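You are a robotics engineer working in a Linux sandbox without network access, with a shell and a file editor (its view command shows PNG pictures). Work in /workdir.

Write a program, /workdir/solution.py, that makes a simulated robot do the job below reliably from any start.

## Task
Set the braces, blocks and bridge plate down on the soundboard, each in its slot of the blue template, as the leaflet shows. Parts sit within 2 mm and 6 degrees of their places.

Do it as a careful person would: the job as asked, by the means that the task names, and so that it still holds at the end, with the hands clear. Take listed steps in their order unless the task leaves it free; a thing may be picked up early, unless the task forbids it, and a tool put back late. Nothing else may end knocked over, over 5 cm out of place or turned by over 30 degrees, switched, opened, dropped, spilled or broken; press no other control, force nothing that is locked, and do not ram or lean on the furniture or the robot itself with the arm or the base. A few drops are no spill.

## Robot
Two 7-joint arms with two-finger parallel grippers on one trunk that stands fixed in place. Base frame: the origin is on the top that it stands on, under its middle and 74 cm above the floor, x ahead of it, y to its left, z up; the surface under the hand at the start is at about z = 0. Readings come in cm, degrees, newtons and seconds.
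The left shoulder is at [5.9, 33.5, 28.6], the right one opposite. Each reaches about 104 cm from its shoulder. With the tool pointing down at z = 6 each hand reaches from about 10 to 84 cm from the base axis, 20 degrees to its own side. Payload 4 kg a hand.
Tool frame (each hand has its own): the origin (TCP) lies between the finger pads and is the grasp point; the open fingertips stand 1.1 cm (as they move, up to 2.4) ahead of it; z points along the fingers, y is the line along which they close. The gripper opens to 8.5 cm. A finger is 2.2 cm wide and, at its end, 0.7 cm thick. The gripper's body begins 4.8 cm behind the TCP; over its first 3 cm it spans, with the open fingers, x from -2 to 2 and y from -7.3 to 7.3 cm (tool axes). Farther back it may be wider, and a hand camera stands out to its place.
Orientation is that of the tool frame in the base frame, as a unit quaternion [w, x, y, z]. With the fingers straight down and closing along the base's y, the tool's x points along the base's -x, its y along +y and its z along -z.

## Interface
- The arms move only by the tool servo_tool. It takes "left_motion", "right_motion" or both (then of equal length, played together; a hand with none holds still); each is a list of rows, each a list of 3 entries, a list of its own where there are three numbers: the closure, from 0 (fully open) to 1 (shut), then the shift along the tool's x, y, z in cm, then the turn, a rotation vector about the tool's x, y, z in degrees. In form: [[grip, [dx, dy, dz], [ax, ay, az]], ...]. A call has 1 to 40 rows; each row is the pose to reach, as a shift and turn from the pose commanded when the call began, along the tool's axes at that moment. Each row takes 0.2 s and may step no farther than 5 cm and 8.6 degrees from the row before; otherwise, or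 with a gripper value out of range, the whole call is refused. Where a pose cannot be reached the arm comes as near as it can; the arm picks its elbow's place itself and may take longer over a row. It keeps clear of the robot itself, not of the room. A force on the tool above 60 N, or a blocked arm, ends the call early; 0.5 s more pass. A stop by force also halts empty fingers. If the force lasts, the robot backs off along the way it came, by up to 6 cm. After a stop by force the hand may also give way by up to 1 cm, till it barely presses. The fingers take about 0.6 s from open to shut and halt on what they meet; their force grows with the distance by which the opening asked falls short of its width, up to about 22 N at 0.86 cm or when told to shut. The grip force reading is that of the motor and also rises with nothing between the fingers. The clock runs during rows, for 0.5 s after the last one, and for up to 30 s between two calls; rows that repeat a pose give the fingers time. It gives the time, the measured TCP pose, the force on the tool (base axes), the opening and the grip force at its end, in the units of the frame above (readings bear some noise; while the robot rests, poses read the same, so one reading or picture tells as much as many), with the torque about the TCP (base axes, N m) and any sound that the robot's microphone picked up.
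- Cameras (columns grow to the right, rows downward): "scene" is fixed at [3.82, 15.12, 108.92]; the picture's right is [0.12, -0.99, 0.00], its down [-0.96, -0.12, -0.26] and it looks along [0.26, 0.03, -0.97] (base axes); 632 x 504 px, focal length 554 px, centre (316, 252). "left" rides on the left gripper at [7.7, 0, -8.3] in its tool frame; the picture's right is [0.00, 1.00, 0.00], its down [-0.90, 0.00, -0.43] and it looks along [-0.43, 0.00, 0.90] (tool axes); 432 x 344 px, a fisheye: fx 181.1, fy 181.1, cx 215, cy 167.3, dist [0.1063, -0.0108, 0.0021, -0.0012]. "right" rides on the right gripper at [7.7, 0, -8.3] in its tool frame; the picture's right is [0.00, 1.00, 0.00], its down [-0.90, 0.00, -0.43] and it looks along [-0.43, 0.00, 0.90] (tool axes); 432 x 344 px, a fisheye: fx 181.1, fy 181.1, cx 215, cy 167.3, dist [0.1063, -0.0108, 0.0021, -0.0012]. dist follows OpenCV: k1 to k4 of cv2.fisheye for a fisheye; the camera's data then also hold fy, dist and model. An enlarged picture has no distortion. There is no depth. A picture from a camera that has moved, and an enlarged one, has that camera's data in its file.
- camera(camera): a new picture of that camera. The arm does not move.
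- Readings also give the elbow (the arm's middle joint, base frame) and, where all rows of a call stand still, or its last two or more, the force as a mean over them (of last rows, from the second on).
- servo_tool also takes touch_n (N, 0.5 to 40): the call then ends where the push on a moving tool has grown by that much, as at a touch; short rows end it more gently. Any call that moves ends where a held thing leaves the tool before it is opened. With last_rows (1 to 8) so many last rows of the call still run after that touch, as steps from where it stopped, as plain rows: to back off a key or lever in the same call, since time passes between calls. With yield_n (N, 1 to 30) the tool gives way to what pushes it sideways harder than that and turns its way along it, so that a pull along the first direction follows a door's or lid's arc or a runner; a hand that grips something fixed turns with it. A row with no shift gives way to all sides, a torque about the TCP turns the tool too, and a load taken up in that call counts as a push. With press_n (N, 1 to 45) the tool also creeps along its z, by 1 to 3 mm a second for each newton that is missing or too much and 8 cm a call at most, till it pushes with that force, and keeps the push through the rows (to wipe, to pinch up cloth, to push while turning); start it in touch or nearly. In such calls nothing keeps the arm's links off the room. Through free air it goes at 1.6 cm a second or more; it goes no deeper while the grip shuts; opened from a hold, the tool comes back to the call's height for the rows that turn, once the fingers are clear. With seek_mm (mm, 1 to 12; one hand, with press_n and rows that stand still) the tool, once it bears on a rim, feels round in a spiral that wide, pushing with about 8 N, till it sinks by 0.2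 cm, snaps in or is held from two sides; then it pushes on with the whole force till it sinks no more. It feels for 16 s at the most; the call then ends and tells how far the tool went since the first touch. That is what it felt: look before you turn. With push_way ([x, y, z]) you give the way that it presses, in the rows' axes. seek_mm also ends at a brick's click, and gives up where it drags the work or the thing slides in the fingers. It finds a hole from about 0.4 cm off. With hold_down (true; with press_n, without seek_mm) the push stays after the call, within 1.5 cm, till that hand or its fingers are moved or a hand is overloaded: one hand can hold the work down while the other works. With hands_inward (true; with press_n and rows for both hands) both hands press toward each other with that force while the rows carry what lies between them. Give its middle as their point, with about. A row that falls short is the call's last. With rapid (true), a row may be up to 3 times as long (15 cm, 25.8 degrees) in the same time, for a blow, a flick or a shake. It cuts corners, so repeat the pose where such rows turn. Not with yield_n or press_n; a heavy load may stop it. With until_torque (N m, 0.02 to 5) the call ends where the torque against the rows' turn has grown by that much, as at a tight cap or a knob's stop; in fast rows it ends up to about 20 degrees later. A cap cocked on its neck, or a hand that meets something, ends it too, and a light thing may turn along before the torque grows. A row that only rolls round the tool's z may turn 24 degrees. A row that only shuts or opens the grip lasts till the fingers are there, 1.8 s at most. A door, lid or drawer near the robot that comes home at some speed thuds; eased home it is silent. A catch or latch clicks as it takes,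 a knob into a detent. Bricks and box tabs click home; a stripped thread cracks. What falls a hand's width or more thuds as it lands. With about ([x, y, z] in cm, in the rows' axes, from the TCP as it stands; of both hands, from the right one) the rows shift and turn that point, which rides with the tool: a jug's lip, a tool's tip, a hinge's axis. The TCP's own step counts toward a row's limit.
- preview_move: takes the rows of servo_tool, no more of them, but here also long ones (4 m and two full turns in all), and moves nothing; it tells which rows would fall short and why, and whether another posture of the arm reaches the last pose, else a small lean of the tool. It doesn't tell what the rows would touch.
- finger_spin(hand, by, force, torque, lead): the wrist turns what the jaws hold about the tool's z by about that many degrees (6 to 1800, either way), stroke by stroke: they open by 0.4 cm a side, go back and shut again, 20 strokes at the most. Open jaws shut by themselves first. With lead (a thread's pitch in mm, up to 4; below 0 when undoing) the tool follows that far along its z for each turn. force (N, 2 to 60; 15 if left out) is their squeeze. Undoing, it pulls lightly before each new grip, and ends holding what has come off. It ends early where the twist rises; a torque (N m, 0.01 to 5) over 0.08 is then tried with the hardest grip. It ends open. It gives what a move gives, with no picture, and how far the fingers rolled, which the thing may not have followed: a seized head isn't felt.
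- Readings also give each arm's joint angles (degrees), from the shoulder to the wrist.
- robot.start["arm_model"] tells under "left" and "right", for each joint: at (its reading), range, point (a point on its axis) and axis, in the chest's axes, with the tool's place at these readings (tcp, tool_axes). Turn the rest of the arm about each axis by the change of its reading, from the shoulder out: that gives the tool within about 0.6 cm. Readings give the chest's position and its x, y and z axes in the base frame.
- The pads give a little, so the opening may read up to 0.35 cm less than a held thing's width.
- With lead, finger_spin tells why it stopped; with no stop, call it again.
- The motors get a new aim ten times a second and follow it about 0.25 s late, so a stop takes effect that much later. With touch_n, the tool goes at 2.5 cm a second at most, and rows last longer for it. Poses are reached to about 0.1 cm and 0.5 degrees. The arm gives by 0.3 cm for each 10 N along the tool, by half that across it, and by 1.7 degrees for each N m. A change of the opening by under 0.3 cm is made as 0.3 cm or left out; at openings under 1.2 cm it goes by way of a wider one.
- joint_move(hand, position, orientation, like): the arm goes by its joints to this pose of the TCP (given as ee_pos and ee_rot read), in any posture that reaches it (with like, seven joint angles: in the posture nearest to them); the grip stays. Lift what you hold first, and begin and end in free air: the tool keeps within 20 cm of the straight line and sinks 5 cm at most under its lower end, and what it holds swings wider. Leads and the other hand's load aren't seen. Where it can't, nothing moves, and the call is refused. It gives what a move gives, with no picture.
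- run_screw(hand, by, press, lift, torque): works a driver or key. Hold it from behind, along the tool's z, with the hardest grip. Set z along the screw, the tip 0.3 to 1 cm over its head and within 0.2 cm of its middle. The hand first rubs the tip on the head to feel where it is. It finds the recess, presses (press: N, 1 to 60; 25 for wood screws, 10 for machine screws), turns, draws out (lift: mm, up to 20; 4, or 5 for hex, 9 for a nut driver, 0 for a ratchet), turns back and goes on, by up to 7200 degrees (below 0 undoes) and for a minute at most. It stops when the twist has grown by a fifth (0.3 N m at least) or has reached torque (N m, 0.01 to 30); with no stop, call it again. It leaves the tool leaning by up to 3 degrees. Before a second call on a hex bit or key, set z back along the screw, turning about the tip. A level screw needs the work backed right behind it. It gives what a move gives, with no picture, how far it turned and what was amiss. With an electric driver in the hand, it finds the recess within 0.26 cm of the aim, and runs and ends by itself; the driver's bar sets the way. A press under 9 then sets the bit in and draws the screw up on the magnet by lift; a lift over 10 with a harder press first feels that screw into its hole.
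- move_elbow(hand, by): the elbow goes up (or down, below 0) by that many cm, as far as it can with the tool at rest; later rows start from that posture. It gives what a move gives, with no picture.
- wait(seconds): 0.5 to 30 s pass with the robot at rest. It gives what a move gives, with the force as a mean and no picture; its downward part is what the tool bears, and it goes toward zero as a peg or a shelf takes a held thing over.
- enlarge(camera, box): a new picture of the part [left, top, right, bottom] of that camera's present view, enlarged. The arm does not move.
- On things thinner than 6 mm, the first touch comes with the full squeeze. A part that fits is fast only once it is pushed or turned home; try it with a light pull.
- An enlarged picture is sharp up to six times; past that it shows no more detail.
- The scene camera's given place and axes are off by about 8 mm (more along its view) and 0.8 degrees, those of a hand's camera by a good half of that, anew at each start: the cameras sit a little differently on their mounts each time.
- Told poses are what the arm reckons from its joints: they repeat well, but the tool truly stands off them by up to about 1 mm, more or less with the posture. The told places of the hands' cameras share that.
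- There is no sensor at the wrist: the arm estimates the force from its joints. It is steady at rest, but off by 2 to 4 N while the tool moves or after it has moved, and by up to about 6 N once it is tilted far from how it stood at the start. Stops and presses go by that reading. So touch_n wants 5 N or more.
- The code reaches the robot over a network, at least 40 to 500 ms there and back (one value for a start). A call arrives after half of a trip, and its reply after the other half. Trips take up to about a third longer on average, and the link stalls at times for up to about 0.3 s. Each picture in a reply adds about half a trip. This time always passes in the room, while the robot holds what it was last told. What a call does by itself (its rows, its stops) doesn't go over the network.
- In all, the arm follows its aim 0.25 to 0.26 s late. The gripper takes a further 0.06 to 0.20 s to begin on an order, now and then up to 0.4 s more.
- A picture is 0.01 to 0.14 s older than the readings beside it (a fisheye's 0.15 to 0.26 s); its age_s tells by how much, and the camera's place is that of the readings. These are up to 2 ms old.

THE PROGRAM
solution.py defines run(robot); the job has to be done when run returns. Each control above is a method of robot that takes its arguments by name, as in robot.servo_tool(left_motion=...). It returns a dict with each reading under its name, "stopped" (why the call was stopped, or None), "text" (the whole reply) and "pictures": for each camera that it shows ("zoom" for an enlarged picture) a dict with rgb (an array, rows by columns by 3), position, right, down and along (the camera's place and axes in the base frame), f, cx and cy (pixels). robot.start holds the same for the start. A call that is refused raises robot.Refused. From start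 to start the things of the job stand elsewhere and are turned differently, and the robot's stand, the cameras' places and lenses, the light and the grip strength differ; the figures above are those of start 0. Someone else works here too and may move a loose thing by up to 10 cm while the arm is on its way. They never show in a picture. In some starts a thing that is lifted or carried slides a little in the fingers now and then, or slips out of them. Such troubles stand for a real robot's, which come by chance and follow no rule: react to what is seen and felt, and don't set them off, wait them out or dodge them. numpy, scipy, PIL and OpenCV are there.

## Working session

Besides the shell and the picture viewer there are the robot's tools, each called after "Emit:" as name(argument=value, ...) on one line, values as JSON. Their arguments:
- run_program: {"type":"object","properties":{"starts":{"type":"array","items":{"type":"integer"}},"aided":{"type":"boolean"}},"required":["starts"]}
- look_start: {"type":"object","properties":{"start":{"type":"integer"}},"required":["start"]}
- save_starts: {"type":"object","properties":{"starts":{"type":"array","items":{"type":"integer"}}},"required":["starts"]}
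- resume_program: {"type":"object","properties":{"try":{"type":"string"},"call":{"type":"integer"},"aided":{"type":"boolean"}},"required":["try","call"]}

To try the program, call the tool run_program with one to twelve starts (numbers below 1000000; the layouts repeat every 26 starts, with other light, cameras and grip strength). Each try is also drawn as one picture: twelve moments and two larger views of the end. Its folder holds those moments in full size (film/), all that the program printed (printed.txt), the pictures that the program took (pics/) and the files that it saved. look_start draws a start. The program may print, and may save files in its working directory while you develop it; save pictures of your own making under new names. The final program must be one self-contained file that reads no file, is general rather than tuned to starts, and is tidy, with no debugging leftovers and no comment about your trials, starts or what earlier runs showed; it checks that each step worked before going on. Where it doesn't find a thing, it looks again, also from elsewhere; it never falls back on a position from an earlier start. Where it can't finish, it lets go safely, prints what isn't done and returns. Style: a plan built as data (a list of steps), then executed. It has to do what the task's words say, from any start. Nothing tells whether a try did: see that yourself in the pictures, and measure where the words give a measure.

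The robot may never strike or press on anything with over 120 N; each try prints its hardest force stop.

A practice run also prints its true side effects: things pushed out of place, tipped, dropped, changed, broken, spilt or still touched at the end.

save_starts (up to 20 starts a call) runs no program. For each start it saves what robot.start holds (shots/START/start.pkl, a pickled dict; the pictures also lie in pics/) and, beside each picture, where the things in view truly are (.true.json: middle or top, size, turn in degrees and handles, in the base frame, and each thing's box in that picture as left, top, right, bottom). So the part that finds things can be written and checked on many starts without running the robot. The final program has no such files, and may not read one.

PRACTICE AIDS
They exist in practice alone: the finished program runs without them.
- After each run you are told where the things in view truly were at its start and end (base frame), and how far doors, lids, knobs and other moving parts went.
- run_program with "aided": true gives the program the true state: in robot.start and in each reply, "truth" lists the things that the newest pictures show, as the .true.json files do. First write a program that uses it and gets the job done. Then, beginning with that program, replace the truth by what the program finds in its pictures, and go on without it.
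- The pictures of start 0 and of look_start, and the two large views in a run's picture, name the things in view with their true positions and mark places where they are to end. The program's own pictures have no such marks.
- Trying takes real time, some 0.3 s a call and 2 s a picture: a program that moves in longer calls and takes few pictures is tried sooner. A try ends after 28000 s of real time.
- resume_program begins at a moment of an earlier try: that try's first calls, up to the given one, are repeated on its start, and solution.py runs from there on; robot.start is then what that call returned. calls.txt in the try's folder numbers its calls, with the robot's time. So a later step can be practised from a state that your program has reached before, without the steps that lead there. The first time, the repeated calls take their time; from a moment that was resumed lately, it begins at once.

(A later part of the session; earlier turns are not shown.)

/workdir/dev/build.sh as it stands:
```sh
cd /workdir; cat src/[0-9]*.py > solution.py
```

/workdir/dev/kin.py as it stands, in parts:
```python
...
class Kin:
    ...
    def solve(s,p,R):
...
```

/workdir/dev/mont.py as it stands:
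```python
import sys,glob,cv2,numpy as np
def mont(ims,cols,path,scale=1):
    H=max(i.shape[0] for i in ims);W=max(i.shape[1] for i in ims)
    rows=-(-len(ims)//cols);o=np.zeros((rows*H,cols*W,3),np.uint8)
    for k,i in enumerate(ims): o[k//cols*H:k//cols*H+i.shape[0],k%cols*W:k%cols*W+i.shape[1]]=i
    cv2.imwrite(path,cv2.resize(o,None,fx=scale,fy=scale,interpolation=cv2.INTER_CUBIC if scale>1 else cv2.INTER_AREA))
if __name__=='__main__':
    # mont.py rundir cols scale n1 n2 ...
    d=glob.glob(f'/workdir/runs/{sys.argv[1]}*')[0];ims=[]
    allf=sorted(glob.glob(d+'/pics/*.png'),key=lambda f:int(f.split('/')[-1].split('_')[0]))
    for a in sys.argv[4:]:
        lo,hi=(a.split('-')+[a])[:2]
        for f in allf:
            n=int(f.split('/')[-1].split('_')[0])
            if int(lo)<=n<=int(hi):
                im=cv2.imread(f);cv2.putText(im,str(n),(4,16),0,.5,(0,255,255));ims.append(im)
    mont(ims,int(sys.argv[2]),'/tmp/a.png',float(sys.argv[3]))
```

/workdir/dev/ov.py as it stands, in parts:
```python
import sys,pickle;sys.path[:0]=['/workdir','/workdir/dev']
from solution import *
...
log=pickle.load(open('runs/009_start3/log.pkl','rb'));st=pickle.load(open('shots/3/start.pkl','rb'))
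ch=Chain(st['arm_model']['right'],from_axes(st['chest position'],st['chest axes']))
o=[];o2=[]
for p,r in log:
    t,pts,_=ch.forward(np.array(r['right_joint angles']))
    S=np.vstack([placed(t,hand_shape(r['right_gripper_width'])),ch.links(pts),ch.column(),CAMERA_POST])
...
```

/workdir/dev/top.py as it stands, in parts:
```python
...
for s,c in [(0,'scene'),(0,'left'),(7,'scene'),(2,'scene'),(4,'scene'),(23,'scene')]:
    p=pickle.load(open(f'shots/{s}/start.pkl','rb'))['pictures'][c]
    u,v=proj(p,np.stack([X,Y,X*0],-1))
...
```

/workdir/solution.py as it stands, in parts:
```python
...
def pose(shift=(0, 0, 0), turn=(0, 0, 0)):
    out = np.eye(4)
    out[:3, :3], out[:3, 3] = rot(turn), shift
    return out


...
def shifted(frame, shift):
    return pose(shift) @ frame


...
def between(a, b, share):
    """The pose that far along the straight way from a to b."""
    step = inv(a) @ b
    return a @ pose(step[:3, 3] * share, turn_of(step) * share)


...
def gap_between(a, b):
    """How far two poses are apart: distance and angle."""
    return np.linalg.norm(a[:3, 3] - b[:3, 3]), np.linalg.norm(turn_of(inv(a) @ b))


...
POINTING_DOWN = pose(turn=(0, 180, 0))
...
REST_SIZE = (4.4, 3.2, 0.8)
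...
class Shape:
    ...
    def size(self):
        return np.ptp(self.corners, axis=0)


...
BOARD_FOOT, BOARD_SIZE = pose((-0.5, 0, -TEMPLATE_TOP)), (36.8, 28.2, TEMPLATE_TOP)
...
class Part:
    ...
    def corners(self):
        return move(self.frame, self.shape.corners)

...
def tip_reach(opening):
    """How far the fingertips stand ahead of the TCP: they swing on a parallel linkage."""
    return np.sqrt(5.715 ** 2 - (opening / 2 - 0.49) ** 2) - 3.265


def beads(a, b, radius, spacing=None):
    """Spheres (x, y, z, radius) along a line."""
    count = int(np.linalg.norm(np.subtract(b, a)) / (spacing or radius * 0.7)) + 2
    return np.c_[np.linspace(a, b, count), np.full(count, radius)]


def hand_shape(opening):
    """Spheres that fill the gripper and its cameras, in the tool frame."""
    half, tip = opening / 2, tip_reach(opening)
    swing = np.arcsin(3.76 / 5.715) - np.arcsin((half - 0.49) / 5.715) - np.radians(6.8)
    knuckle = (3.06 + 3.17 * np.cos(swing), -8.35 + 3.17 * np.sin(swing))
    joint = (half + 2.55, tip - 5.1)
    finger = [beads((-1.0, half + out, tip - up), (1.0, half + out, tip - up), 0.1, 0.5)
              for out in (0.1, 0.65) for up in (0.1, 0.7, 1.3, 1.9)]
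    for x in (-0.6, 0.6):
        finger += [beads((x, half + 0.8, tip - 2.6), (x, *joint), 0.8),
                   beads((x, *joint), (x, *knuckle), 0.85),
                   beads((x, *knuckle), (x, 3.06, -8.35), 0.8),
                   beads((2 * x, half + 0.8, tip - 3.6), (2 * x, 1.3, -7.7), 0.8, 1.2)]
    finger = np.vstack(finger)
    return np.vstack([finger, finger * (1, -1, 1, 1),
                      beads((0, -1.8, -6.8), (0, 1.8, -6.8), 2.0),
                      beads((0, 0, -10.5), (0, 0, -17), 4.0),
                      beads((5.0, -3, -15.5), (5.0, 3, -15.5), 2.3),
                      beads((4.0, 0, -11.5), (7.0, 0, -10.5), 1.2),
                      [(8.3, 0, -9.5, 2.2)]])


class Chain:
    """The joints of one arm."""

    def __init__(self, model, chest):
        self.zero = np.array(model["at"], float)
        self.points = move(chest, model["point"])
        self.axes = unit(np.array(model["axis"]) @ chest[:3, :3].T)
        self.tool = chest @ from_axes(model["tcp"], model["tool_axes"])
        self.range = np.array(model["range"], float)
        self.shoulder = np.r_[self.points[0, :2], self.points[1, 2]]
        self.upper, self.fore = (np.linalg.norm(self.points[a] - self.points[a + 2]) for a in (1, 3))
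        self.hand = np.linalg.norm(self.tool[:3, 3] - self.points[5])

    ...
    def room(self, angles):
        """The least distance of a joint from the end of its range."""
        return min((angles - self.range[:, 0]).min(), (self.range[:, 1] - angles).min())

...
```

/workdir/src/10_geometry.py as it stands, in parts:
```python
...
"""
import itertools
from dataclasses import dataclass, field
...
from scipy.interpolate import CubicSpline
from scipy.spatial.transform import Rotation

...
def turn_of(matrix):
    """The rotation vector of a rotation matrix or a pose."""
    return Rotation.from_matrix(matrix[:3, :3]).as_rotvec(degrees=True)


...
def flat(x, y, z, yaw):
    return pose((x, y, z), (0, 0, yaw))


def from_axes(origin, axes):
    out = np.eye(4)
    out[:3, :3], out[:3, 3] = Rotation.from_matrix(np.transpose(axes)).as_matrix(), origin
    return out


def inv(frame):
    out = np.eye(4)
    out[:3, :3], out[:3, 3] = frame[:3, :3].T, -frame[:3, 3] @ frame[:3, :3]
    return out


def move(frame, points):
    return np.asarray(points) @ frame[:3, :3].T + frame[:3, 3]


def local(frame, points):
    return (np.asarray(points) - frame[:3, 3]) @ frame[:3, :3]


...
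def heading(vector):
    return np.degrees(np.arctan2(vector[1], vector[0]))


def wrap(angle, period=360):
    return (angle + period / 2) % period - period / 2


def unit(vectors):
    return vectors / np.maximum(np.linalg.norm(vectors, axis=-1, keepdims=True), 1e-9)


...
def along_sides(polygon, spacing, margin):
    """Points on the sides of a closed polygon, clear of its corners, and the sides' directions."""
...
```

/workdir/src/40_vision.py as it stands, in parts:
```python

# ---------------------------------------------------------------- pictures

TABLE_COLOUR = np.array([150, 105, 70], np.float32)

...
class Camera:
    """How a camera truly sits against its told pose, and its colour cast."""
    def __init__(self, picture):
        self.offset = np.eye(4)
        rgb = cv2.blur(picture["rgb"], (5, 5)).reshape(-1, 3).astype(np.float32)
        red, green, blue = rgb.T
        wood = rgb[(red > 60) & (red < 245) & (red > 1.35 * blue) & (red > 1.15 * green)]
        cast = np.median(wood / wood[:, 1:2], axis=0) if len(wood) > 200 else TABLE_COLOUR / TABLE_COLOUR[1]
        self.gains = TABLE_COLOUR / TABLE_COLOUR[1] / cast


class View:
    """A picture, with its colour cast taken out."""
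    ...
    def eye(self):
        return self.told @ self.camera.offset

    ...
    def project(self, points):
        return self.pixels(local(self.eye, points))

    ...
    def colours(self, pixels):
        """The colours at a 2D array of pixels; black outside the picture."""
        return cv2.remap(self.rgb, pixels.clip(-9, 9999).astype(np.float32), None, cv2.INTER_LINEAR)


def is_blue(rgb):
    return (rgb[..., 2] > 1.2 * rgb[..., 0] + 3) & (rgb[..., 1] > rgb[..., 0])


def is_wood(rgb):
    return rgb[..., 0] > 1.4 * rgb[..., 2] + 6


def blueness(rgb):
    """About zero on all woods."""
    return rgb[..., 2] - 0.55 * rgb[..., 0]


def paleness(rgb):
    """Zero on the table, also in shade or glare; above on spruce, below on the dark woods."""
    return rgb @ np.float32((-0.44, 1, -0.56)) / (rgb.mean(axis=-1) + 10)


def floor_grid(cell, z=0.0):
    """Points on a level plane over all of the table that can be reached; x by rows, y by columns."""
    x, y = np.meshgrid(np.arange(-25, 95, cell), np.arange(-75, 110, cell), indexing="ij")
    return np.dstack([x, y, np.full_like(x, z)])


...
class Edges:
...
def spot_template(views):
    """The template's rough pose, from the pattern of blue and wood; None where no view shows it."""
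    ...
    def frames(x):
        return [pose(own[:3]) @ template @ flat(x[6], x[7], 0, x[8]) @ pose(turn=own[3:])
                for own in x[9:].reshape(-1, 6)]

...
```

```bash
cd /workdir; python3 - <<'E'
s=open('src/40_vision.py').read()
s=s.replace("TABLE_COLOUR = np.array([150, 105, 70], np.float32)","TABLE_COLOUR = np.float32((1.27, 1, 0.75))")
s=s.replace('''        cast = np.median(wood / wood[:, 1:2], axis=0) if len(wood) > 200 else TABLE_COLOUR / TABLE_COLOUR[1]
        self.gains = TABLE_COLOUR / TABLE_COLOUR[1] / cast''','''        cast = np.median(wood / wood[:, 1:2], axis=0) if len(wood) > 200 else TABLE_COLOUR
        self.gains = TABLE_COLOUR / cast''')
s=s.replace("(rgb[..., 2] > 1.2 * rgb[..., 0] + 3) & (rgb[..., 1] > rgb[..., 0])","(rgb[..., 2] > 1.08 * rgb[..., 0] + 3) & (rgb[..., 1] > rgb[..., 0])")
s=s.replace("rgb[..., 0] > 1.4 * rgb[..., 2] + 6","rgb[..., 0] > 1.25 * rgb[..., 2] + 6")
s=s.replace("rgb[..., 2] - 0.55 * rgb[..., 0]","rgb[..., 2] - 0.62 * rgb[..., 0]")
s=s.replace("(-0.44, 1, -0.56)","(-0.47, 1, -0.54)")
open('src/40_vision.py','w').write(s)
E
cat > src/30_arm.py <<'E'


# ---------------------------------------------------------------- the robot's shape

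FULL_OPENING = 8.5
PAD_WIDTH = 2.2
LENS = np.array((7.7, 0, -8.3))


def tip_reach(opening):
    """How far the fingertips stand ahead of the TCP: they swing on a parallel linkage."""
    return np.sqrt(5.715 ** 2 - (opening / 2 - 0.49) ** 2) - 3.265


def beads(a, b, radius, spacing=None):
    """Spheres (x, y, z, radius) along a line."""
    count = int(np.linalg.norm(np.subtract(b, a)) / (spacing or radius * 0.7)) + 2
    return np.c_[np.linspace(a, b, count), np.full(count, radius)]


def placed(frames, spheres):
    """The spheres, riding on one pose or on each of many."""
    centres = spheres[:, :3] @ np.swapaxes(frames[..., :3, :3], -1, -2) + frames[..., None, :3, 3]
    return np.concatenate([centres, np.broadcast_to(spheres[:, 3:], centres[..., :1].shape)], axis=-1)


@functools.cache
def hand_shape(opening):
    """Spheres that fill the gripper and its cameras, in the tool frame."""
    half, tip = opening / 2, tip_reach(opening)
    swing = np.arcsin(3.76 / 5.715) - np.arcsin((half - 0.49) / 5.715) - np.radians(6.8)
    knuckle = (3.06 + 3.17 * np.cos(swing), -8.35 + 3.17 * np.sin(swing))
    joint = (half + 2.55, tip - 5.1)
    finger = [beads((-1.05, half + out, tip - up), (1.05, half + out, tip - up), 0.05, 0.6)
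              for out in (0.05, 0.7) for up in (0.05, 0.6, 1.2, 1.8)]
    for x in (-0.6, 0.6):
        finger += [beads((x, half + 0.8, tip - 2.6), (x, *joint), 0.8, 0.8),
                   beads((x, *joint), (x, *knuckle), 0.85, 0.8),
                   beads((x, *knuckle), (x, 3.06, -8.35), 0.8, 1.2),
                   beads((2 * x, half + 0.8, tip - 3.6), (2 * x, 1.3, -7.7), 0.8, 1.5)]
    finger = np.vstack(finger)
    return np.vstack([finger, finger * (1, -1, 1, 1),
                      beads((0, -1.8, -6.8), (0, 1.8, -6.8), 2.0),
                      beads((0, 0, -10.5), (0, 0, -17), 4.0),
                      beads((5.3, -2.8, -15.1), (5.3, 2.8, -15.1), 2.1),
                      beads((4.0, 0, -11.5), (7.0, 0, -10.5), 1.2),
                      [(8.7, 0, -10, 2.3)]])


def part_shape(shape):
    """Spheres along the edges of a part's two sides."""
    rings = [shape.corners[:4], shape.corners[-4:]]
    points = np.vstack([along_sides(ring, 1.0, 0)[0] for ring in rings])
    return np.c_[points, np.zeros(len(points))]


CAMERA_POST = np.vstack([beads((0, 0, 0), (0, 0, 8), 5.2, 2), beads((0, 0, 12), (-22, 0, 100), 3.0, 3),
                         beads((-10, -1.5, 12), (6.6, -1.5, 12), 1.8, 2), beads((-10, 1.5, 12), (6.6, 1.5, 12), 1.8, 2)])


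class Chain:
    """The joints of one arm."""

    def __init__(self, model, chest):
        self.zero = np.array(model["at"], float)
        self.points = move(chest, model["point"])
        self.axes = unit(np.array(model["axis"]) @ chest[:3, :3].T)
        self.tool = chest @ from_axes(model["tcp"], model["tool_axes"])
        self.range = np.array(model["range"], float)
        self.shoulder = np.r_[self.points[0, :2], self.points[1, 2]]
        self.upper, self.fore = (np.linalg.norm(self.points[a] - self.points[a + 2]) for a in (1, 3))
        self.hand = np.linalg.norm(self.tool[:3, 3] - self.points[5])
        foot = self.shoulder * (1, 1, 0)
        self.column = np.vstack([beads(foot, foot + (0, 0, 17), 4.8, 1.7),
                                 beads(foot - (1.5, 0, 0), foot - (1.5, 0, -9), 4.2, 3),
                                 beads(foot + (0, 0, 21), self.shoulder, 6.0)])

    def forward(self, angles):
        """The tool's pose, and a point and the axis of each joint; for one posture or many."""
        turns = np.subtract(angles, self.zero)[..., None] * self.axes
        links = np.zeros(turns.shape[:-1] + (4, 4))
        links[..., :3, :3] = Rotation.from_rotvec(turns.reshape(-1, 3), True).as_matrix().reshape(turns.shape + (3,))
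        links[..., :3, 3] = self.points - (links[..., :3, :3] @ self.points[..., None])[..., 0]
        links[..., 3, 3] = 1
        for joint in range(1, 7):
            links[..., joint, :, :] = links[..., joint - 1, :, :] @ links[..., joint, :, :]
        points = (links[..., :3, :3] @ self.points[..., None])[..., 0] + links[..., :3, 3]
        return links[..., 6, :, :] @ self.tool, points, (links[..., :3, :3] @ self.axes[..., None])[..., 0]

    def slack(self, angles):
        """The least distance of a joint from the end of its range."""
        return min((angles - self.range[:, 0]).min(), (self.range[:, 1] - angles).min())

    def follow(self, goal, angles):
        """The posture next to `angles`, with the same swivel, that puts the tool at `goal`; or None."""
        angles, free = np.array(angles, float), [0, 1, 3, 4, 5, 6]
        for _ in range(15):
            tool, points, axes = self.forward(angles)
            miss = np.r_[goal[:3, 3] - tool[:3, 3], np.radians(turn_of(goal @ inv(tool))) * 30]
            if np.linalg.norm(miss) < 0.03:
                return angles
            slopes = np.c_[np.cross(axes, tool[:3, 3] - points), axes * 30].T[:, free]
            step = np.degrees(slopes.T @ np.linalg.solve(slopes @ slopes.T + np.eye(6), miss))
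            angles[free] += step * min(1, 30 / abs(step).max())
        return None

    def posture(self, goal, swivel=0):
        """An elbow-up posture for `goal`, well within the joints' ranges; or None."""
        reach = goal[:3, 3] - self.hand * goal[:3, 2] - self.shoulder
        span = np.linalg.norm(reach)
        cosine = (span ** 2 - self.upper ** 2 - self.fore ** 2) / (2 * self.upper * self.fore)
        if not np.cos(np.radians(self.range[3, 1] - 2)) < cosine < 0.96:
            return None
        bend = np.degrees(np.arccos(cosine))
        lift = np.degrees(np.arcsin(reach[2] / span) + np.arccos(
            (span ** 2 + self.upper ** 2 - self.fore ** 2) / (2 * span * self.upper)))
        angles = np.array([heading(reach) * self.axes[0, 2], 90 - lift, swivel, bend, 0, 90 + lift - bend, 0])
        tool, _, axes = self.forward(angles)
        angles[6] = heading((inv(tool) @ goal)[:2, 0]) * np.sign(axes[6] @ tool[:3, 2])
        angles = self.follow(goal, angles)
        return None if angles is None or self.slack(wrap(angles)) < 3 else wrap(angles)

    def body(self, angles, riding):
        """Spheres of the upper arm, forearm and wrist, and of what rides on the tool, for each posture."""
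        tools, points, _ = self.forward(np.atleast_2d(angles))
        links = []
        for a, b, shares, radius in ((1, 3, np.linspace(0.5, 1, 5), 6.3), (3, 5, np.linspace(0, 1, 8), 5.0),
                                     (5, 6, np.linspace(0, 1, 7), 4.3)):
            centres = points[:, a, None] + shares[:, None] * (points[:, b] - points[:, a])[:, None]
            links.append(np.dstack([centres, np.full(centres.shape[:2], radius)]))
        return np.concatenate(links + [placed(tools, riding)], axis=1)
E
sed -i 's/^import itertools/import functools\nimport itertools/' src/10_geometry.py
cat > src/50_room.py <<'E'


# ---------------------------------------------------------------- what stands in the way

LEAFLET_LEAN = 0.45  # cm backward for each cm of height


class Walls:
    """The walls and the leaflet, taken to stand where the wood of the table is seen to end."""

    def __init__(self, views, template):
        cell = 0.5
        grid = floor_grid(cell)
        seen = np.any([is_wood(view.colours(view.project(grid))) for view in views], axis=0)
        _, labels = cv2.connectedComponents(cv2.morphologyEx(seen.astype(np.uint8), cv2.MORPH_OPEN, None))
        near = np.linalg.norm(grid - template[:3, 3], axis=2) < 18
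        table = labels == np.argmax(np.bincount(labels[near])[1:]) + 1
        points = grid[table][:, :2]
        self.sides = [self.side(points, way) for way in (0, 90, -90)]
        # How far the wood reaches ahead, in strips from right to left.
        ends = np.where(table, grid[..., 0], -np.inf).max(axis=0)
        ends = cv2.erode(cv2.dilate(ends[None], np.ones((1, 5))), np.ones((1, 5)))[0]
        inside = (ends > template[0, 3] + 10) & (grid[0, :, 1] < self.sides[1][1] - 6)
        self.leaflet = np.c_[ends, grid[0, :, 1]][inside][::2]

    @staticmethod
    def side(points, way):
        """The line, facing about that way, that the most wood ends at: its normal and offset."""
        normals = [flat(0, 0, 0, way + by)[:2, 0] for by in sorted(range(-8, 9), key=abs)]
        lines = [(normal, np.sort(points @ normal)[-15]) for normal in normals]
        return max(lines, key=lambda line: np.sum(points @ line[0] > line[1] - 2.5))

    def gaps(self, spheres):
        x, y, z, radius = spheres.T
        gaps = np.min([offset - spheres[:, :2] @ normal for normal, offset in self.sides], axis=0) - radius
        near = x + radius + 3 > self.leaflet[:, 0].min() + LEAFLET_LEAN * z
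        ahead = self.leaflet[:, 0] + (LEAFLET_LEAN * z - x)[near, None]
        apart = np.hypot(np.maximum(ahead, 0) / np.hypot(1, LEAFLET_LEAN), self.leaflet[:, 1] - y[near, None])
        gaps[near] = np.minimum(gaps[near], apart.min(axis=1) - radius[near])
        return gaps


def gaps_to_box(spheres, foot, size):
    """How far each sphere is from a box, given by the middle of its underside."""
    beyond = abs(local(foot, spheres[:, :3]) - (0, 0, size[2] / 2)) - np.divide(size, 2)
    return np.linalg.norm(np.maximum(beyond, 0), axis=1) + np.minimum(beyond.max(axis=1), 0) - spheres[:, 3]


def gaps_to_spheres(spheres, others):
    return (cdist(spheres[:, :3], others[:, :3]) - others[:, 3]).min(axis=1) - spheres[:, 3]
E
sed -i 's/^from scipy.spatial.transform/from scipy.spatial.distance import cdist\nfrom scipy.spatial.transform/' src/10_geometry.py
sh dev/build.sh; cat > /tmp/t.py <<'E'
import pickle,sys,time
sys.path.insert(0,'/workdir');sys.path.insert(0,'/workdir/dev')
from solution import *
from mont import mont
np.set_printoptions(precision=2,suppress=True,linewidth=220)
ims=[];TR=pickle.load(open('dev/truth.pkl','rb'))
for s in range(26):
    st=pickle.load(open(f'shots/{s}/start.pkl','rb'))
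    V=[View(st['pictures'][h],Camera(st['pictures'][h])) for h in('left','right')]
    T=spot_template(V);W=Walls(V,T)
    g=floor_grid(.5);a,b=[v.colours(v.project(g)) for v in V]
    im=np.where(is_wood(a)[...,None]|(~is_wood(b))[...,None]&(a.sum(2)>b.sum(2))[...,None],a,b).clip(0,255).astype('u1')[...,::-1].copy()
    for z,c in((0,(0,0,255)),):
        gp=W.gaps(np.c_[g.reshape(-1,3)+(0,0,z),np.zeros(g.size//3)]).reshape(g.shape[:2])
        im[(gp>0.3)&(gp<.9)]=c
    for t in TR[s]:
        if t['name']!='leaflet':cv2.polylines(im,[((cv2.boxPoints((tuple(t['centre'][:2]),tuple(t['size'][:2]),t['yaw']))+(25,75))*2)[:,::-1].round().astype('i4')],1,(0,255,0))
    im=im[::-1,::-1].copy();cv2.putText(im,str(s),(4,16),0,.6,(0,255,255));ims.append(im)
    print(s,[(round(heading(n)),round(o,1)) for n,o in W.sides])
    for h in('left','right'):
        C=Chain(st['arm_model'][h],from_axes(st['chest position'],st['chest axes']))
        tool=C.forward(st[h+'_joint angles'])[0]
        q=C.posture(tool,st[h+'_joint angles'][2])
        if s<3:print(q,st[h+'_joint angles'])
mont(ims,5,'/tmp/a.png',1)
E
python3 /tmp/t.py
```

```text
0 [(-1, np.float64(74.3)), (89, np.float64(55.7)), (-98, np.float64(59.8))]
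[ -13.      1.     10.3    97.71   -0.2    81.29 -156.7 ] [-13.0, 1.0, 10.3, 97.7, -0.2, 81.3, -156.7]
[ 50.4  27.6   0.4  82.4  -0.2  70.  129.9] [50.4, 27.6, 0.4, 82.4, -0.2, 70.0, 129.9]
1 [(1, np.float64(75.7)), (90, np.float64(44.0)), (-98, np.float64(67.1))]
None [13.6, 5.9, 20.2, 97.2, -2.1, 77.2, -173.0]
[ 44.   21.4  -2.7  83.7   1.1  74.9 133.1] [44.0, 21.4, -2.7, 83.7, 1.1, 74.9, 133.1]
2 [(-1, np.float64(58.8)), (90, np.float64(79.5)), (-98, np.float64(45.8))]
[-86.9   4.9   3.2  95.6  -0.2  79.7 -89.7] [-86.9, 4.9, 3.2, 95.6, -0.2, 79.7, -89.7]
[ 46.2  21.7  -0.3  83.2   0.1  75.1 133.6] [46.2, 21.7, -0.3, 83.2, 0.1, 75.1, 133.6]
3 [(-1, np.float64(74.4)), (90, np.float64(44.5)), (-98, np.float64(60.0))]
4 [(1, np.float64(74.9)), (91, np.float64(83.6)), (-90, np.float64(41.0))]
5 [(-1, np.float64(73.8)), (91, np.float64(44.9)), (-94, np.float64(71.5))]
6 [(-2, np.float64(72.5)), (90, np.float64(44.0)), (-94, np.float64(71.5))]
7 [(-1, np.float64(74.8)), (89, np.float64(45.7)), (-91, np.float64(74.1))]
8 [(-1, np.float64(73.1)), (91, np.float64(54.0)), (-94, np.float64(67.2))]
9 [(0, np.float64(75.0)), (90, np.float64(44.0)), (-94, np.float64(71.4))]
10 [(-1, np.float64(73.4)), (90, np.float64(44.5)), (-98, np.float64(67.6))]
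11 [(-3, np.float64(72.1)), (90, np.float64(44.5)), (-91, np.float64(73.6))]
12 [(1, np.float64(75.7)), (90, np.float64(44.0)), (-89, np.float64(75.9))]
13 [(-4, np.float64(71.7)), (89, np.float64(45.2)), (-98, np.float64(63.2))]
14 [(1, np.float64(74.3)), (89, np.float64(54.7)), (-93, np.float64(67.4))]
15 [(0, np.float64(74.5)), (89, np.float64(55.8)), (-92, np.float64(69.5))]
16 [(-4, np.float64(71.1)), (90, np.float64(43.5)), (-98, np.float64(62.0))]
17 [(-1, np.float64(73.8)), (91, np.float64(53.9)), (-98, np.float64(62.2))]
18 [(-2, np.float64(73.1)), (90, np.float64(44.0)), (-94, np.float64(71.4))]
19 [(-4, np.float64(72.2)), (89, np.float64(45.3)), (-98, np.float64(66.8))]
20 [(-6, np.float64(70.5)), (90, np.float64(43.5)), (-91, np.float64(74.3))]
21 [(-2, np.float64(73.7)), (91, np.float64(54.5)), (-98, np.float64(55.1))]
22 [(2, np.float64(76.7)), (90, np.float64(45.0)), (-88, np.float64(76.8))]
23 [(1, np.float64(74.3)), (90, np.float64(54.0)), (-93, np.float64(67.9))]
24 [(-1, np.float64(74.3)), (88, np.float64(47.9)), (-98, np.float64(64.5))]
25 [(-4, np.float64(72.2)), (90, np.float64(45.5)), (-97, np.float64(67.9))]
```

View /tmp/a.png

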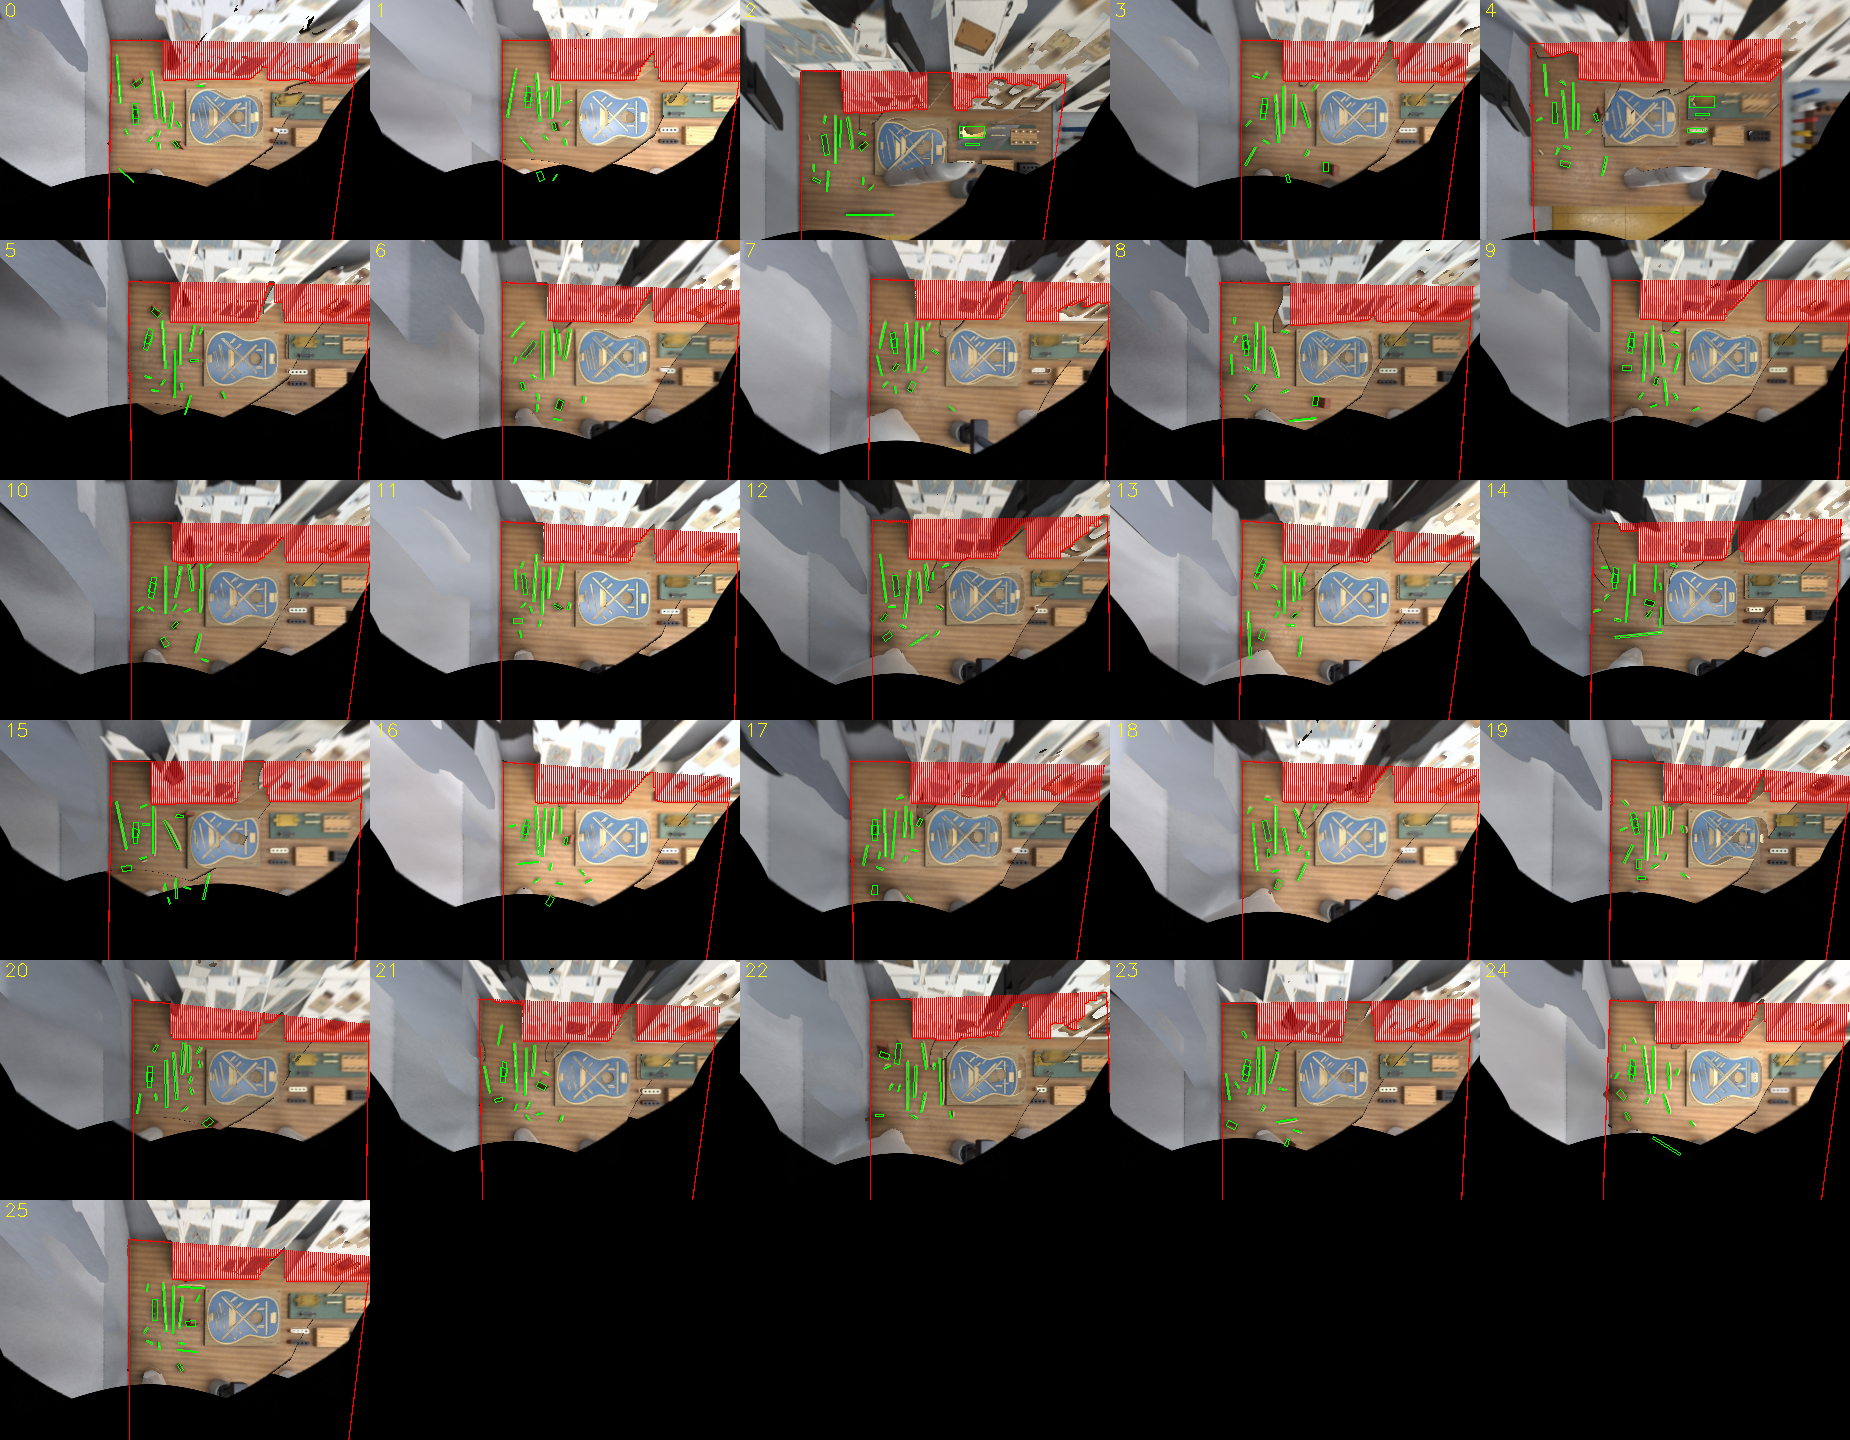

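```bash
cd /workdir; cat > src/50_room.py <<'E'


# ---------------------------------------------------------------- what stands in the way

LEAFLET_LEAN = 0.45  # cm backward for each cm of height
TRAVEL_FLOOR = 5.5   # over the tallest part


class Walls:
    """The walls and the leaflet, taken to stand where the wood of the table is seen to end."""

    def __init__(self, views, template):
        grid = floor_grid(0.5)
        seen = np.any([is_wood(view.colours(view.project(grid))) for view in views], axis=0)
        _, labels = cv2.connectedComponents(cv2.morphologyEx(seen.astype(np.uint8), cv2.MORPH_OPEN, None))
        by_board = np.linalg.norm(grid - template[:3, 3], axis=2) < 18
        table = labels == np.argmax(np.bincount(labels[by_board], minlength=2)[1:]) + 1
        askew = wrap(heading(template[:2, 0]), 90)
        self.sides = [self.side(grid[table], flat(0, 0, 0, askew + way)) for way in (0, 90, -90)]
        ends = np.where(table, grid[..., 0], -99).max(axis=0)
        ends = cv2.morphologyEx(ends[None], cv2.MORPH_CLOSE, np.ones((1, 5)))[0]
        inside = (ends > template[0, 3] + 10) & (grid[0, :, 1] < self.sides[1][1] - 6)
        self.leaflet = np.c_[ends, grid[0, :, 1]][inside][::2]

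    @staticmethod
    def side(points, frame):
        """The line along the frame's x that the wood reaches over 12 cm at least: normal and offset."""
        ahead, aside, _ = local(frame, points).T
        strips = np.round(aside)
        return frame[:3, 0], sorted(ahead[strips == strip].max() for strip in np.unique(strips))[-12]

    def gaps(self, spheres):
        x, y, z, radius = spheres.T
        gaps = np.min([offset - spheres[:, :3] @ normal for normal, offset in self.sides], axis=0) - radius
        near = x + radius + 3 > self.leaflet[:, 0].min() + LEAFLET_LEAN * z
        ahead = self.leaflet[:, 0] + (LEAFLET_LEAN * z - x)[near, None]
        apart = np.hypot(np.maximum(ahead, 0) / np.hypot(1, LEAFLET_LEAN), self.leaflet[:, 1] - y[near, None])
        gaps[near] = np.minimum(gaps[near], apart.min(axis=1) - radius[near])
        return gaps


def gaps_to_box(spheres, foot, size):
    """How far each sphere is from a box, given by the middle of its underside."""
    beyond = abs(local(foot, spheres[:, :3]) - (0, 0, size[2] / 2)) - np.divide(size, 2)
    return np.linalg.norm(np.maximum(beyond, 0), axis=1) + np.minimum(beyond.max(axis=1), 0) - spheres[:, 3]


def gaps_to_spheres(spheres, others):
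    return (cdist(spheres[:, :3], others[:, :3]) - others[:, 3]).min(axis=1) - spheres[:, 3]


class Room:
    """All that is known to stand about. Its gaps are what is left over a safety margin."""

    def __init__(self, hands, template, walls):
        self.hands, self.template, self.walls = hands, template, walls
        self.fixed = np.vstack([CAMERA_POST] + [hand.chain.column for hand in hands])
        self.loose, self.seated, self.rest = [], {}, None

    @property
    def parts(self):
        return self.loose + list(self.seated.values())

    def other(self, hand):
        return self.hands[hand is self.hands[0]]

    def gap_to_furniture(self, spheres):
        return min(self.walls.gaps(spheres).min() - 0.8, gaps_to_spheres(spheres, self.fixed).min() - 0.5)

    def gap_to_things(self, spheres, skip=None):
        low = spheres[spheres[:, 2] - spheres[:, 3] < 9]
        if not len(low):
            return 3.0
        boxes = [(part.frame, part.shape.size) for part in self.parts if part is not skip]
        boxes += [(self.template @ BOARD_FOOT, BOARD_SIZE)] + [(self.rest, REST_SIZE)] * (self.rest is not None)
        return min([gaps_to_box(low, *box).min() for box in boxes] + [(low[:, 2] - low[:, 3]).min()]) - 0.08

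    def gap_in_travel(self, hand, postures):
        spheres = hand.chain.body(postures, hand.riding).reshape(-1, 4)
        other = self.other(hand)
        return min(self.gap_to_furniture(spheres), (spheres[:, 2] - spheres[:, 3]).min() - TRAVEL_FLOOR,
                   gaps_to_spheres(spheres, other.chain.body(other.angles, HAND_ROUGHLY)[0]).min() - 2)

    def route(self, hand, goal):
        """The postures by which the arm gets to the posture `goal` in straight joint moves; or None."""
        ends = [hand.angles, goal]
        needed = min(1.0, self.gap_in_travel(hand, ends)) - 0.25
        stops = list(ends)

        @functools.cache
        def free(a, b):
            count = int(abs(stops[a] - stops[b]).max() / 3) + 2
            return self.gap_in_travel(hand, np.linspace(stops[a], stops[b], count)) > needed

        if free(0, 1):
            return [goal]
        for end in ends:
            tool = hand.chain.forward(end)[0]
            outward = unit((tool[:3, 3] - hand.chain.shoulder) * (1, 1, 0))
            inward = unit((self.template[:3, 3] - tool[:3, 3]) * (1, 1, 0))
            for shift in ((0, 0, 5), (0, 0, 15), 10 * inward + (0, 0, 5), 22 * inward + (0, 0, 10),
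                          10 * outward + (0, 0, 8), (12, 0, 5), (-10, 0, 8), (10, -10, 25)):
                stop = hand.chain.follow(shifted(tool, shift), end)
                if stop is not None and hand.chain.slack(stop) > 1 and self.gap_in_travel(hand, stop) > needed:
                    stops.append(stop)
        stops.append(hand.parking)
        ways = [(0, *via, 1) for count in (1, 2) for via in itertools.permutations(range(2, len(stops)), count)]
        ways.sort(key=lambda way: sum(abs(stops[a] - stops[b]).max() + 10 for a, b in itertools.pairwise(way)))
        for way in ways:
            if free(0, way[1]) and free(way[-2], 1) and all(free(*leg) for leg in itertools.pairwise(way)):
                return [stops[index] for index in way[1:]]
        return None
E
cat >> src/30_arm.py <<'E'
E
python3 - <<'E'
s=open('/workdir/src/30_arm.py').read()
s=s.replace('''CAMERA_POST = np''','''HAND_ROUGHLY = np.array([(0, 0, -1, 4.5), (0, -4, -6, 4), (0, 4, -6, 4), (2, 0, -14, 6.5), (8, 0, -10, 3)])
CAMERA_POST = np''')
open('/workdir/src/30_arm.py','w').write(s)
E
cat > src/60_hand.py <<'E'


# ---------------------------------------------------------------- driving a hand

WIDE_BOX = [105, 0, 325, 205]  # of a hand's picture: all that the fingers leave clear


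class Trouble(Exception):
    """Something did not go as it should; the step may be tried again."""


class Hand:
    """An arm with its gripper and camera, and the latest readings of it."""

    def __init__(self, robot, name):
        start = robot.start
        self.robot, self.name = robot, name
        self.chain = Chain(start["arm_model"][name], from_axes(start["chest position"], start["chest axes"]))
        self.camera = Camera(start["pictures"][name])
        self.parking = self.chain.posture(pose(self.chain.shoulder + (36, 0, 40)) @ flat(0, 0, 0, 180)
                                          @ POINTING_DOWN @ pose(turn=(0, -45, 0)))
        self.calibrated = False
        self.asked = FULL_OPENING
        self.load, self.held = None, None  # the part in the hand, and its frame in the tool frame
        self.read(start)
        self.aim = self.tool

    def read(self, reply):
        axes = Rotation.from_quat(np.roll(reply[f"{self.name}_ee_rot"], -1)).as_matrix().T
        self.tool = from_axes(reply[f"{self.name}_ee_pos"], axes)
        self.angles = np.array(reply[f"{self.name}_joint angles"], float)
        self.opening = reply[f"{self.name}_gripper_width"]
        self.force = np.array(reply[f"{self.name}_force"], float)
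        self.stopped = reply["stopped"]
        if self.stopped:
            self.aim = self.tool

    @property
    def riding(self):
        """Spheres of the gripper and its load, in the tool frame."""
        spheres = hand_shape(round(self.opening, 1))
        return spheres if self.load is None else np.vstack([spheres, placed(self.held, part_shape(self.load.shape))])

    def play(self, poses, **options):
        """Goes through the poses, a row each. Returns whether the call ran to its end."""
        steps = [inv(self.aim) @ goal for goal in poses]
        rows = [[1 - self.asked / FULL_OPENING, step[:3, 3].tolist(), turn_of(step).tolist()] for step in steps]
        reply = self.robot.servo_tool(**{f"{self.name}_motion": rows}, **options)
        self.aim = poses[-1]
        self.read(reply)
        return not self.stopped

    def slide(self, goal, stride=1.5, **options):
        """Goes straight to `goal`, by `stride` cm a row at most."""
        distance, angle = gap_between(self.aim, goal)
        count = min(40, int(max(distance / stride, angle / 4)) + 1)
        return self.play([between(self.aim, goal, (row + 1) / count) for row in range(count)], **options)

    def set_opening(self, opening):
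        self.asked = min(opening, FULL_OPENING)
        self.play([self.aim])

    def swing(self, angles, goal):
        """Goes by the joints to the pose `goal` in the posture `angles`, in legs short enough to be straight."""
        count = int(abs(angles - self.angles)[:6].max() / 50) + 1
        for share, like in enumerate(np.linspace(self.angles, angles, count + 1)[1:], 1):
            aim = goal if share == count else self.chain.forward(like)[0]
            try:
                reply = self.robot.joint_move(
                    hand=self.name, position=aim[:3, 3].tolist(), like=like.tolist(),
                    orientation=np.roll(Rotation.from_matrix(aim[:3, :3]).as_quat(), 1).tolist())
            except self.robot.Refused as refusal:
                raise Trouble(f"the {self.name} arm refused a move: {refusal}")
            self.aim = aim
            self.read(reply)
            if self.stopped:
                raise Trouble(f"the {self.name} arm was stopped: {self.stopped}")

    def look(self, *boxes):
        """Comes to rest and takes an enlarged picture of each box, or the whole picture for None."""
        self.read(self.robot.wait(seconds=0.5))
        return [View(self.robot.enlarge(camera=self.name, box=box)["pictures"]["zoom"] if box else
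                     self.robot.camera(camera=self.name)["pictures"][self.name], self.camera) for box in boxes]
E
cat > src/80_job.py <<'E'


# ---------------------------------------------------------------- the job

SWIVELS = (0, 30, -30, 60, -60)


def tool_turn(yaw, pitch=0, roll=0):
    """Fingers down, the camera on the side facing away from `yaw`; with pitch above 0 it is on top."""
    return flat(0, 0, 0, yaw) @ POINTING_DOWN @ pose(turn=(0, pitch, 0)) @ pose(turn=(roll, 0, 0))


class Job:
    def __init__(self, robot):
        self.robot = robot
        self.hands = [Hand(robot, name) for name in ("left", "right")]
        self.overviews = [View(robot.start["pictures"][hand.name], hand.camera) for hand in self.hands]
        template = spot_template(self.overviews)
        self.room = Room(self.hands, template, Walls(self.overviews, template))

    def travel(self, hand, angles, goal=None):
        stops = self.room.route(hand, angles)
        if stops is None:
            raise Trouble(f"the {hand.name} arm has no free way")
        for stop in stops:
            hand.swing(stop, goal if stop is angles and goal is not None else hand.chain.forward(stop)[0])

    def park(self, hand):
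        if abs(hand.angles - hand.parking).max() > 15:
            self.travel(hand, hand.parking)

    def viewpoint(self, hand, target, distance, yaws, leans=((0, 0), (20, 0), (-15, 0), (35, 0))):
        """The posture nearest the present one from which the camera sees the target; or None."""
        for (pitch, roll), swivel in itertools.product(leans, SWIVELS[:3]):
            goals = [pose(target) @ tool_turn(yaw, pitch, roll) @ pose(-LENS - (0, 0, distance)) for yaw in yaws]
            postures = [hand.chain.posture(goal, swivel) for goal in goals
                        if self.room.gap_to_furniture(beads(move(goal, LENS), np.add(target, (0, 0, 2)), 0.5, 2)) > -1]
            postures = [angles for angles in postures if angles is not None
                        and self.room.gap_in_travel(hand, angles) > 0.5]
            if postures:
                return min(postures, key=lambda angles: abs(angles - hand.angles).max())
        return None

    def calibrate(self, hand):
        self.park(self.room.other(hand))
        views = []
        outward = heading(self.room.template[:3, 3] - hand.chain.shoulder)
        sides = [(-135, -6, 0), (-45, 5, 3), (45, -6, 0), (135, 5, -3)]
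        for turn, x, y in sides:
            angles = self.viewpoint(hand, move(self.room.template, (x, y, 0)), 26,
                                    [outward + 180 + turn + by for by in (0, 20, -20)])
            if angles is not None:
                self.travel(hand, angles)
                zoom, whole = hand.look(WIDE_BOX, None)
                views.append(zoom)
                self.overviews.append(whole)
        template = calibrate(views, self.room.template, [part.corners for part in self.room.parts])
        if template is None:
            raise Trouble("calibration")
        self.room.template, self.room.walls = template, Walls(self.overviews, template)
        hand.calibrated = True
E
cat > dev/survey_run.py <<'E'

import pickle,time
np.set_printoptions(precision=2,suppress=True,linewidth=220)
def run(robot):
    log=[]
    old=Hand.look
    def look(self,*b):
        v=old(self,*b)
        E=inv(self.tool)@v[0].told
        print('  look',self.name,self.tool[:3,3],self.angles,E[:3,3])
        for w in v: log.append((self.name,w.picture,self.tool,self.opening))
        return v
    Hand.look=look
    job=Job(robot)
    L,R=job.hands
    print(L.parking,R.parking)
    try:
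        for h in (R,L):
            t=time.time()
            try: job.calibrate(h)
            except Trouble as e: print('trouble',e)
            print(h.name,h.camera.offset[:3,3],turn_of(h.camera.offset),job.room.template[:3,3],heading(job.room.template[:2,0]),job.room.walls.sides,time.time()-t)
        n=len(log)
        T=job.room.template
        for u,v in((-28,8),(-44,8),(-44,-12),(-28,-12),(-28,-30),(-44,-30),(-8,-26)):
            p=move(T,(u,v,-1.85))
            a=job.viewpoint(L,p,34,range(0,360,45))
            print(p,a)
            if a is not None:
                job.travel(L,a);L.look(WIDE_BOX)
    finally:
        pickle.dump(dict(log=log,cams={h.name:(h.camera.offset,h.camera.gains) for h in job.hands},template=job.room.template,n=n),open('log.pkl','wb'))
E
sh dev/build.sh; cat > /tmp/t.py <<'E'
import pickle,sys,time
sys.path.insert(0,'/workdir');sys.path.insert(0,'/workdir/dev')
from solution import *
np.set_printoptions(precision=1,suppress=True,linewidth=220)
class R: pass
for s in range(26):
    r=R();r.start=pickle.load(open(f'shots/{s}/start.pkl','rb'))
    j=Job(r);t=time.time()
    print(s,[round(o,1) for n,o in j.room.walls.sides],end=' ')
    for h in j.hands:
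        rt=j.room.route(h,h.parking)
        print(round(j.room.gap_in_travel(h,h.angles),1),round(j.room.gap_in_travel(h,h.parking),1),rt and len(rt),end=' | ')
    print(h.parking,j.hands[0].parking,round(time.time()-t,2))
E
python3 /tmp/t.py
```

```text
0 [np.float64(75.0), np.float64(55.0), np.float64(53.0)] Traceback (most recent call last):
  File "/tmp/t.py", line 11, in <module>
    rt=j.room.route(h,h.parking)
  File "/workdir/solution.py", line 653, in route
    needed = min(1.0, self.gap_in_travel(hand, ends)) - 0.25
                      ~~~~~~~~~~~~~~~~~~^^^^^^^^^^^^
  File "/workdir/solution.py", line 645, in gap_in_travel
    spheres = hand.chain.body(postures, hand.riding).reshape(-1, 4)
              ~~~~~~~~~~~~~~~^^^^^^^^^^^^^^^^^^^^^^^
  File "/workdir/solution.py", line 375, in body
    tools, points, _ = self.forward(np.atleast_2d(angles))
                                    ~~~~~~~~~~~~~^^^^^^^^
    ary = asanyarray(ary)
ValueError: setting an array element with a sequence. The requested array has an inhomogeneous shape after 1 dimensions. The detected shape was (2,) + inhomogeneous part.
```

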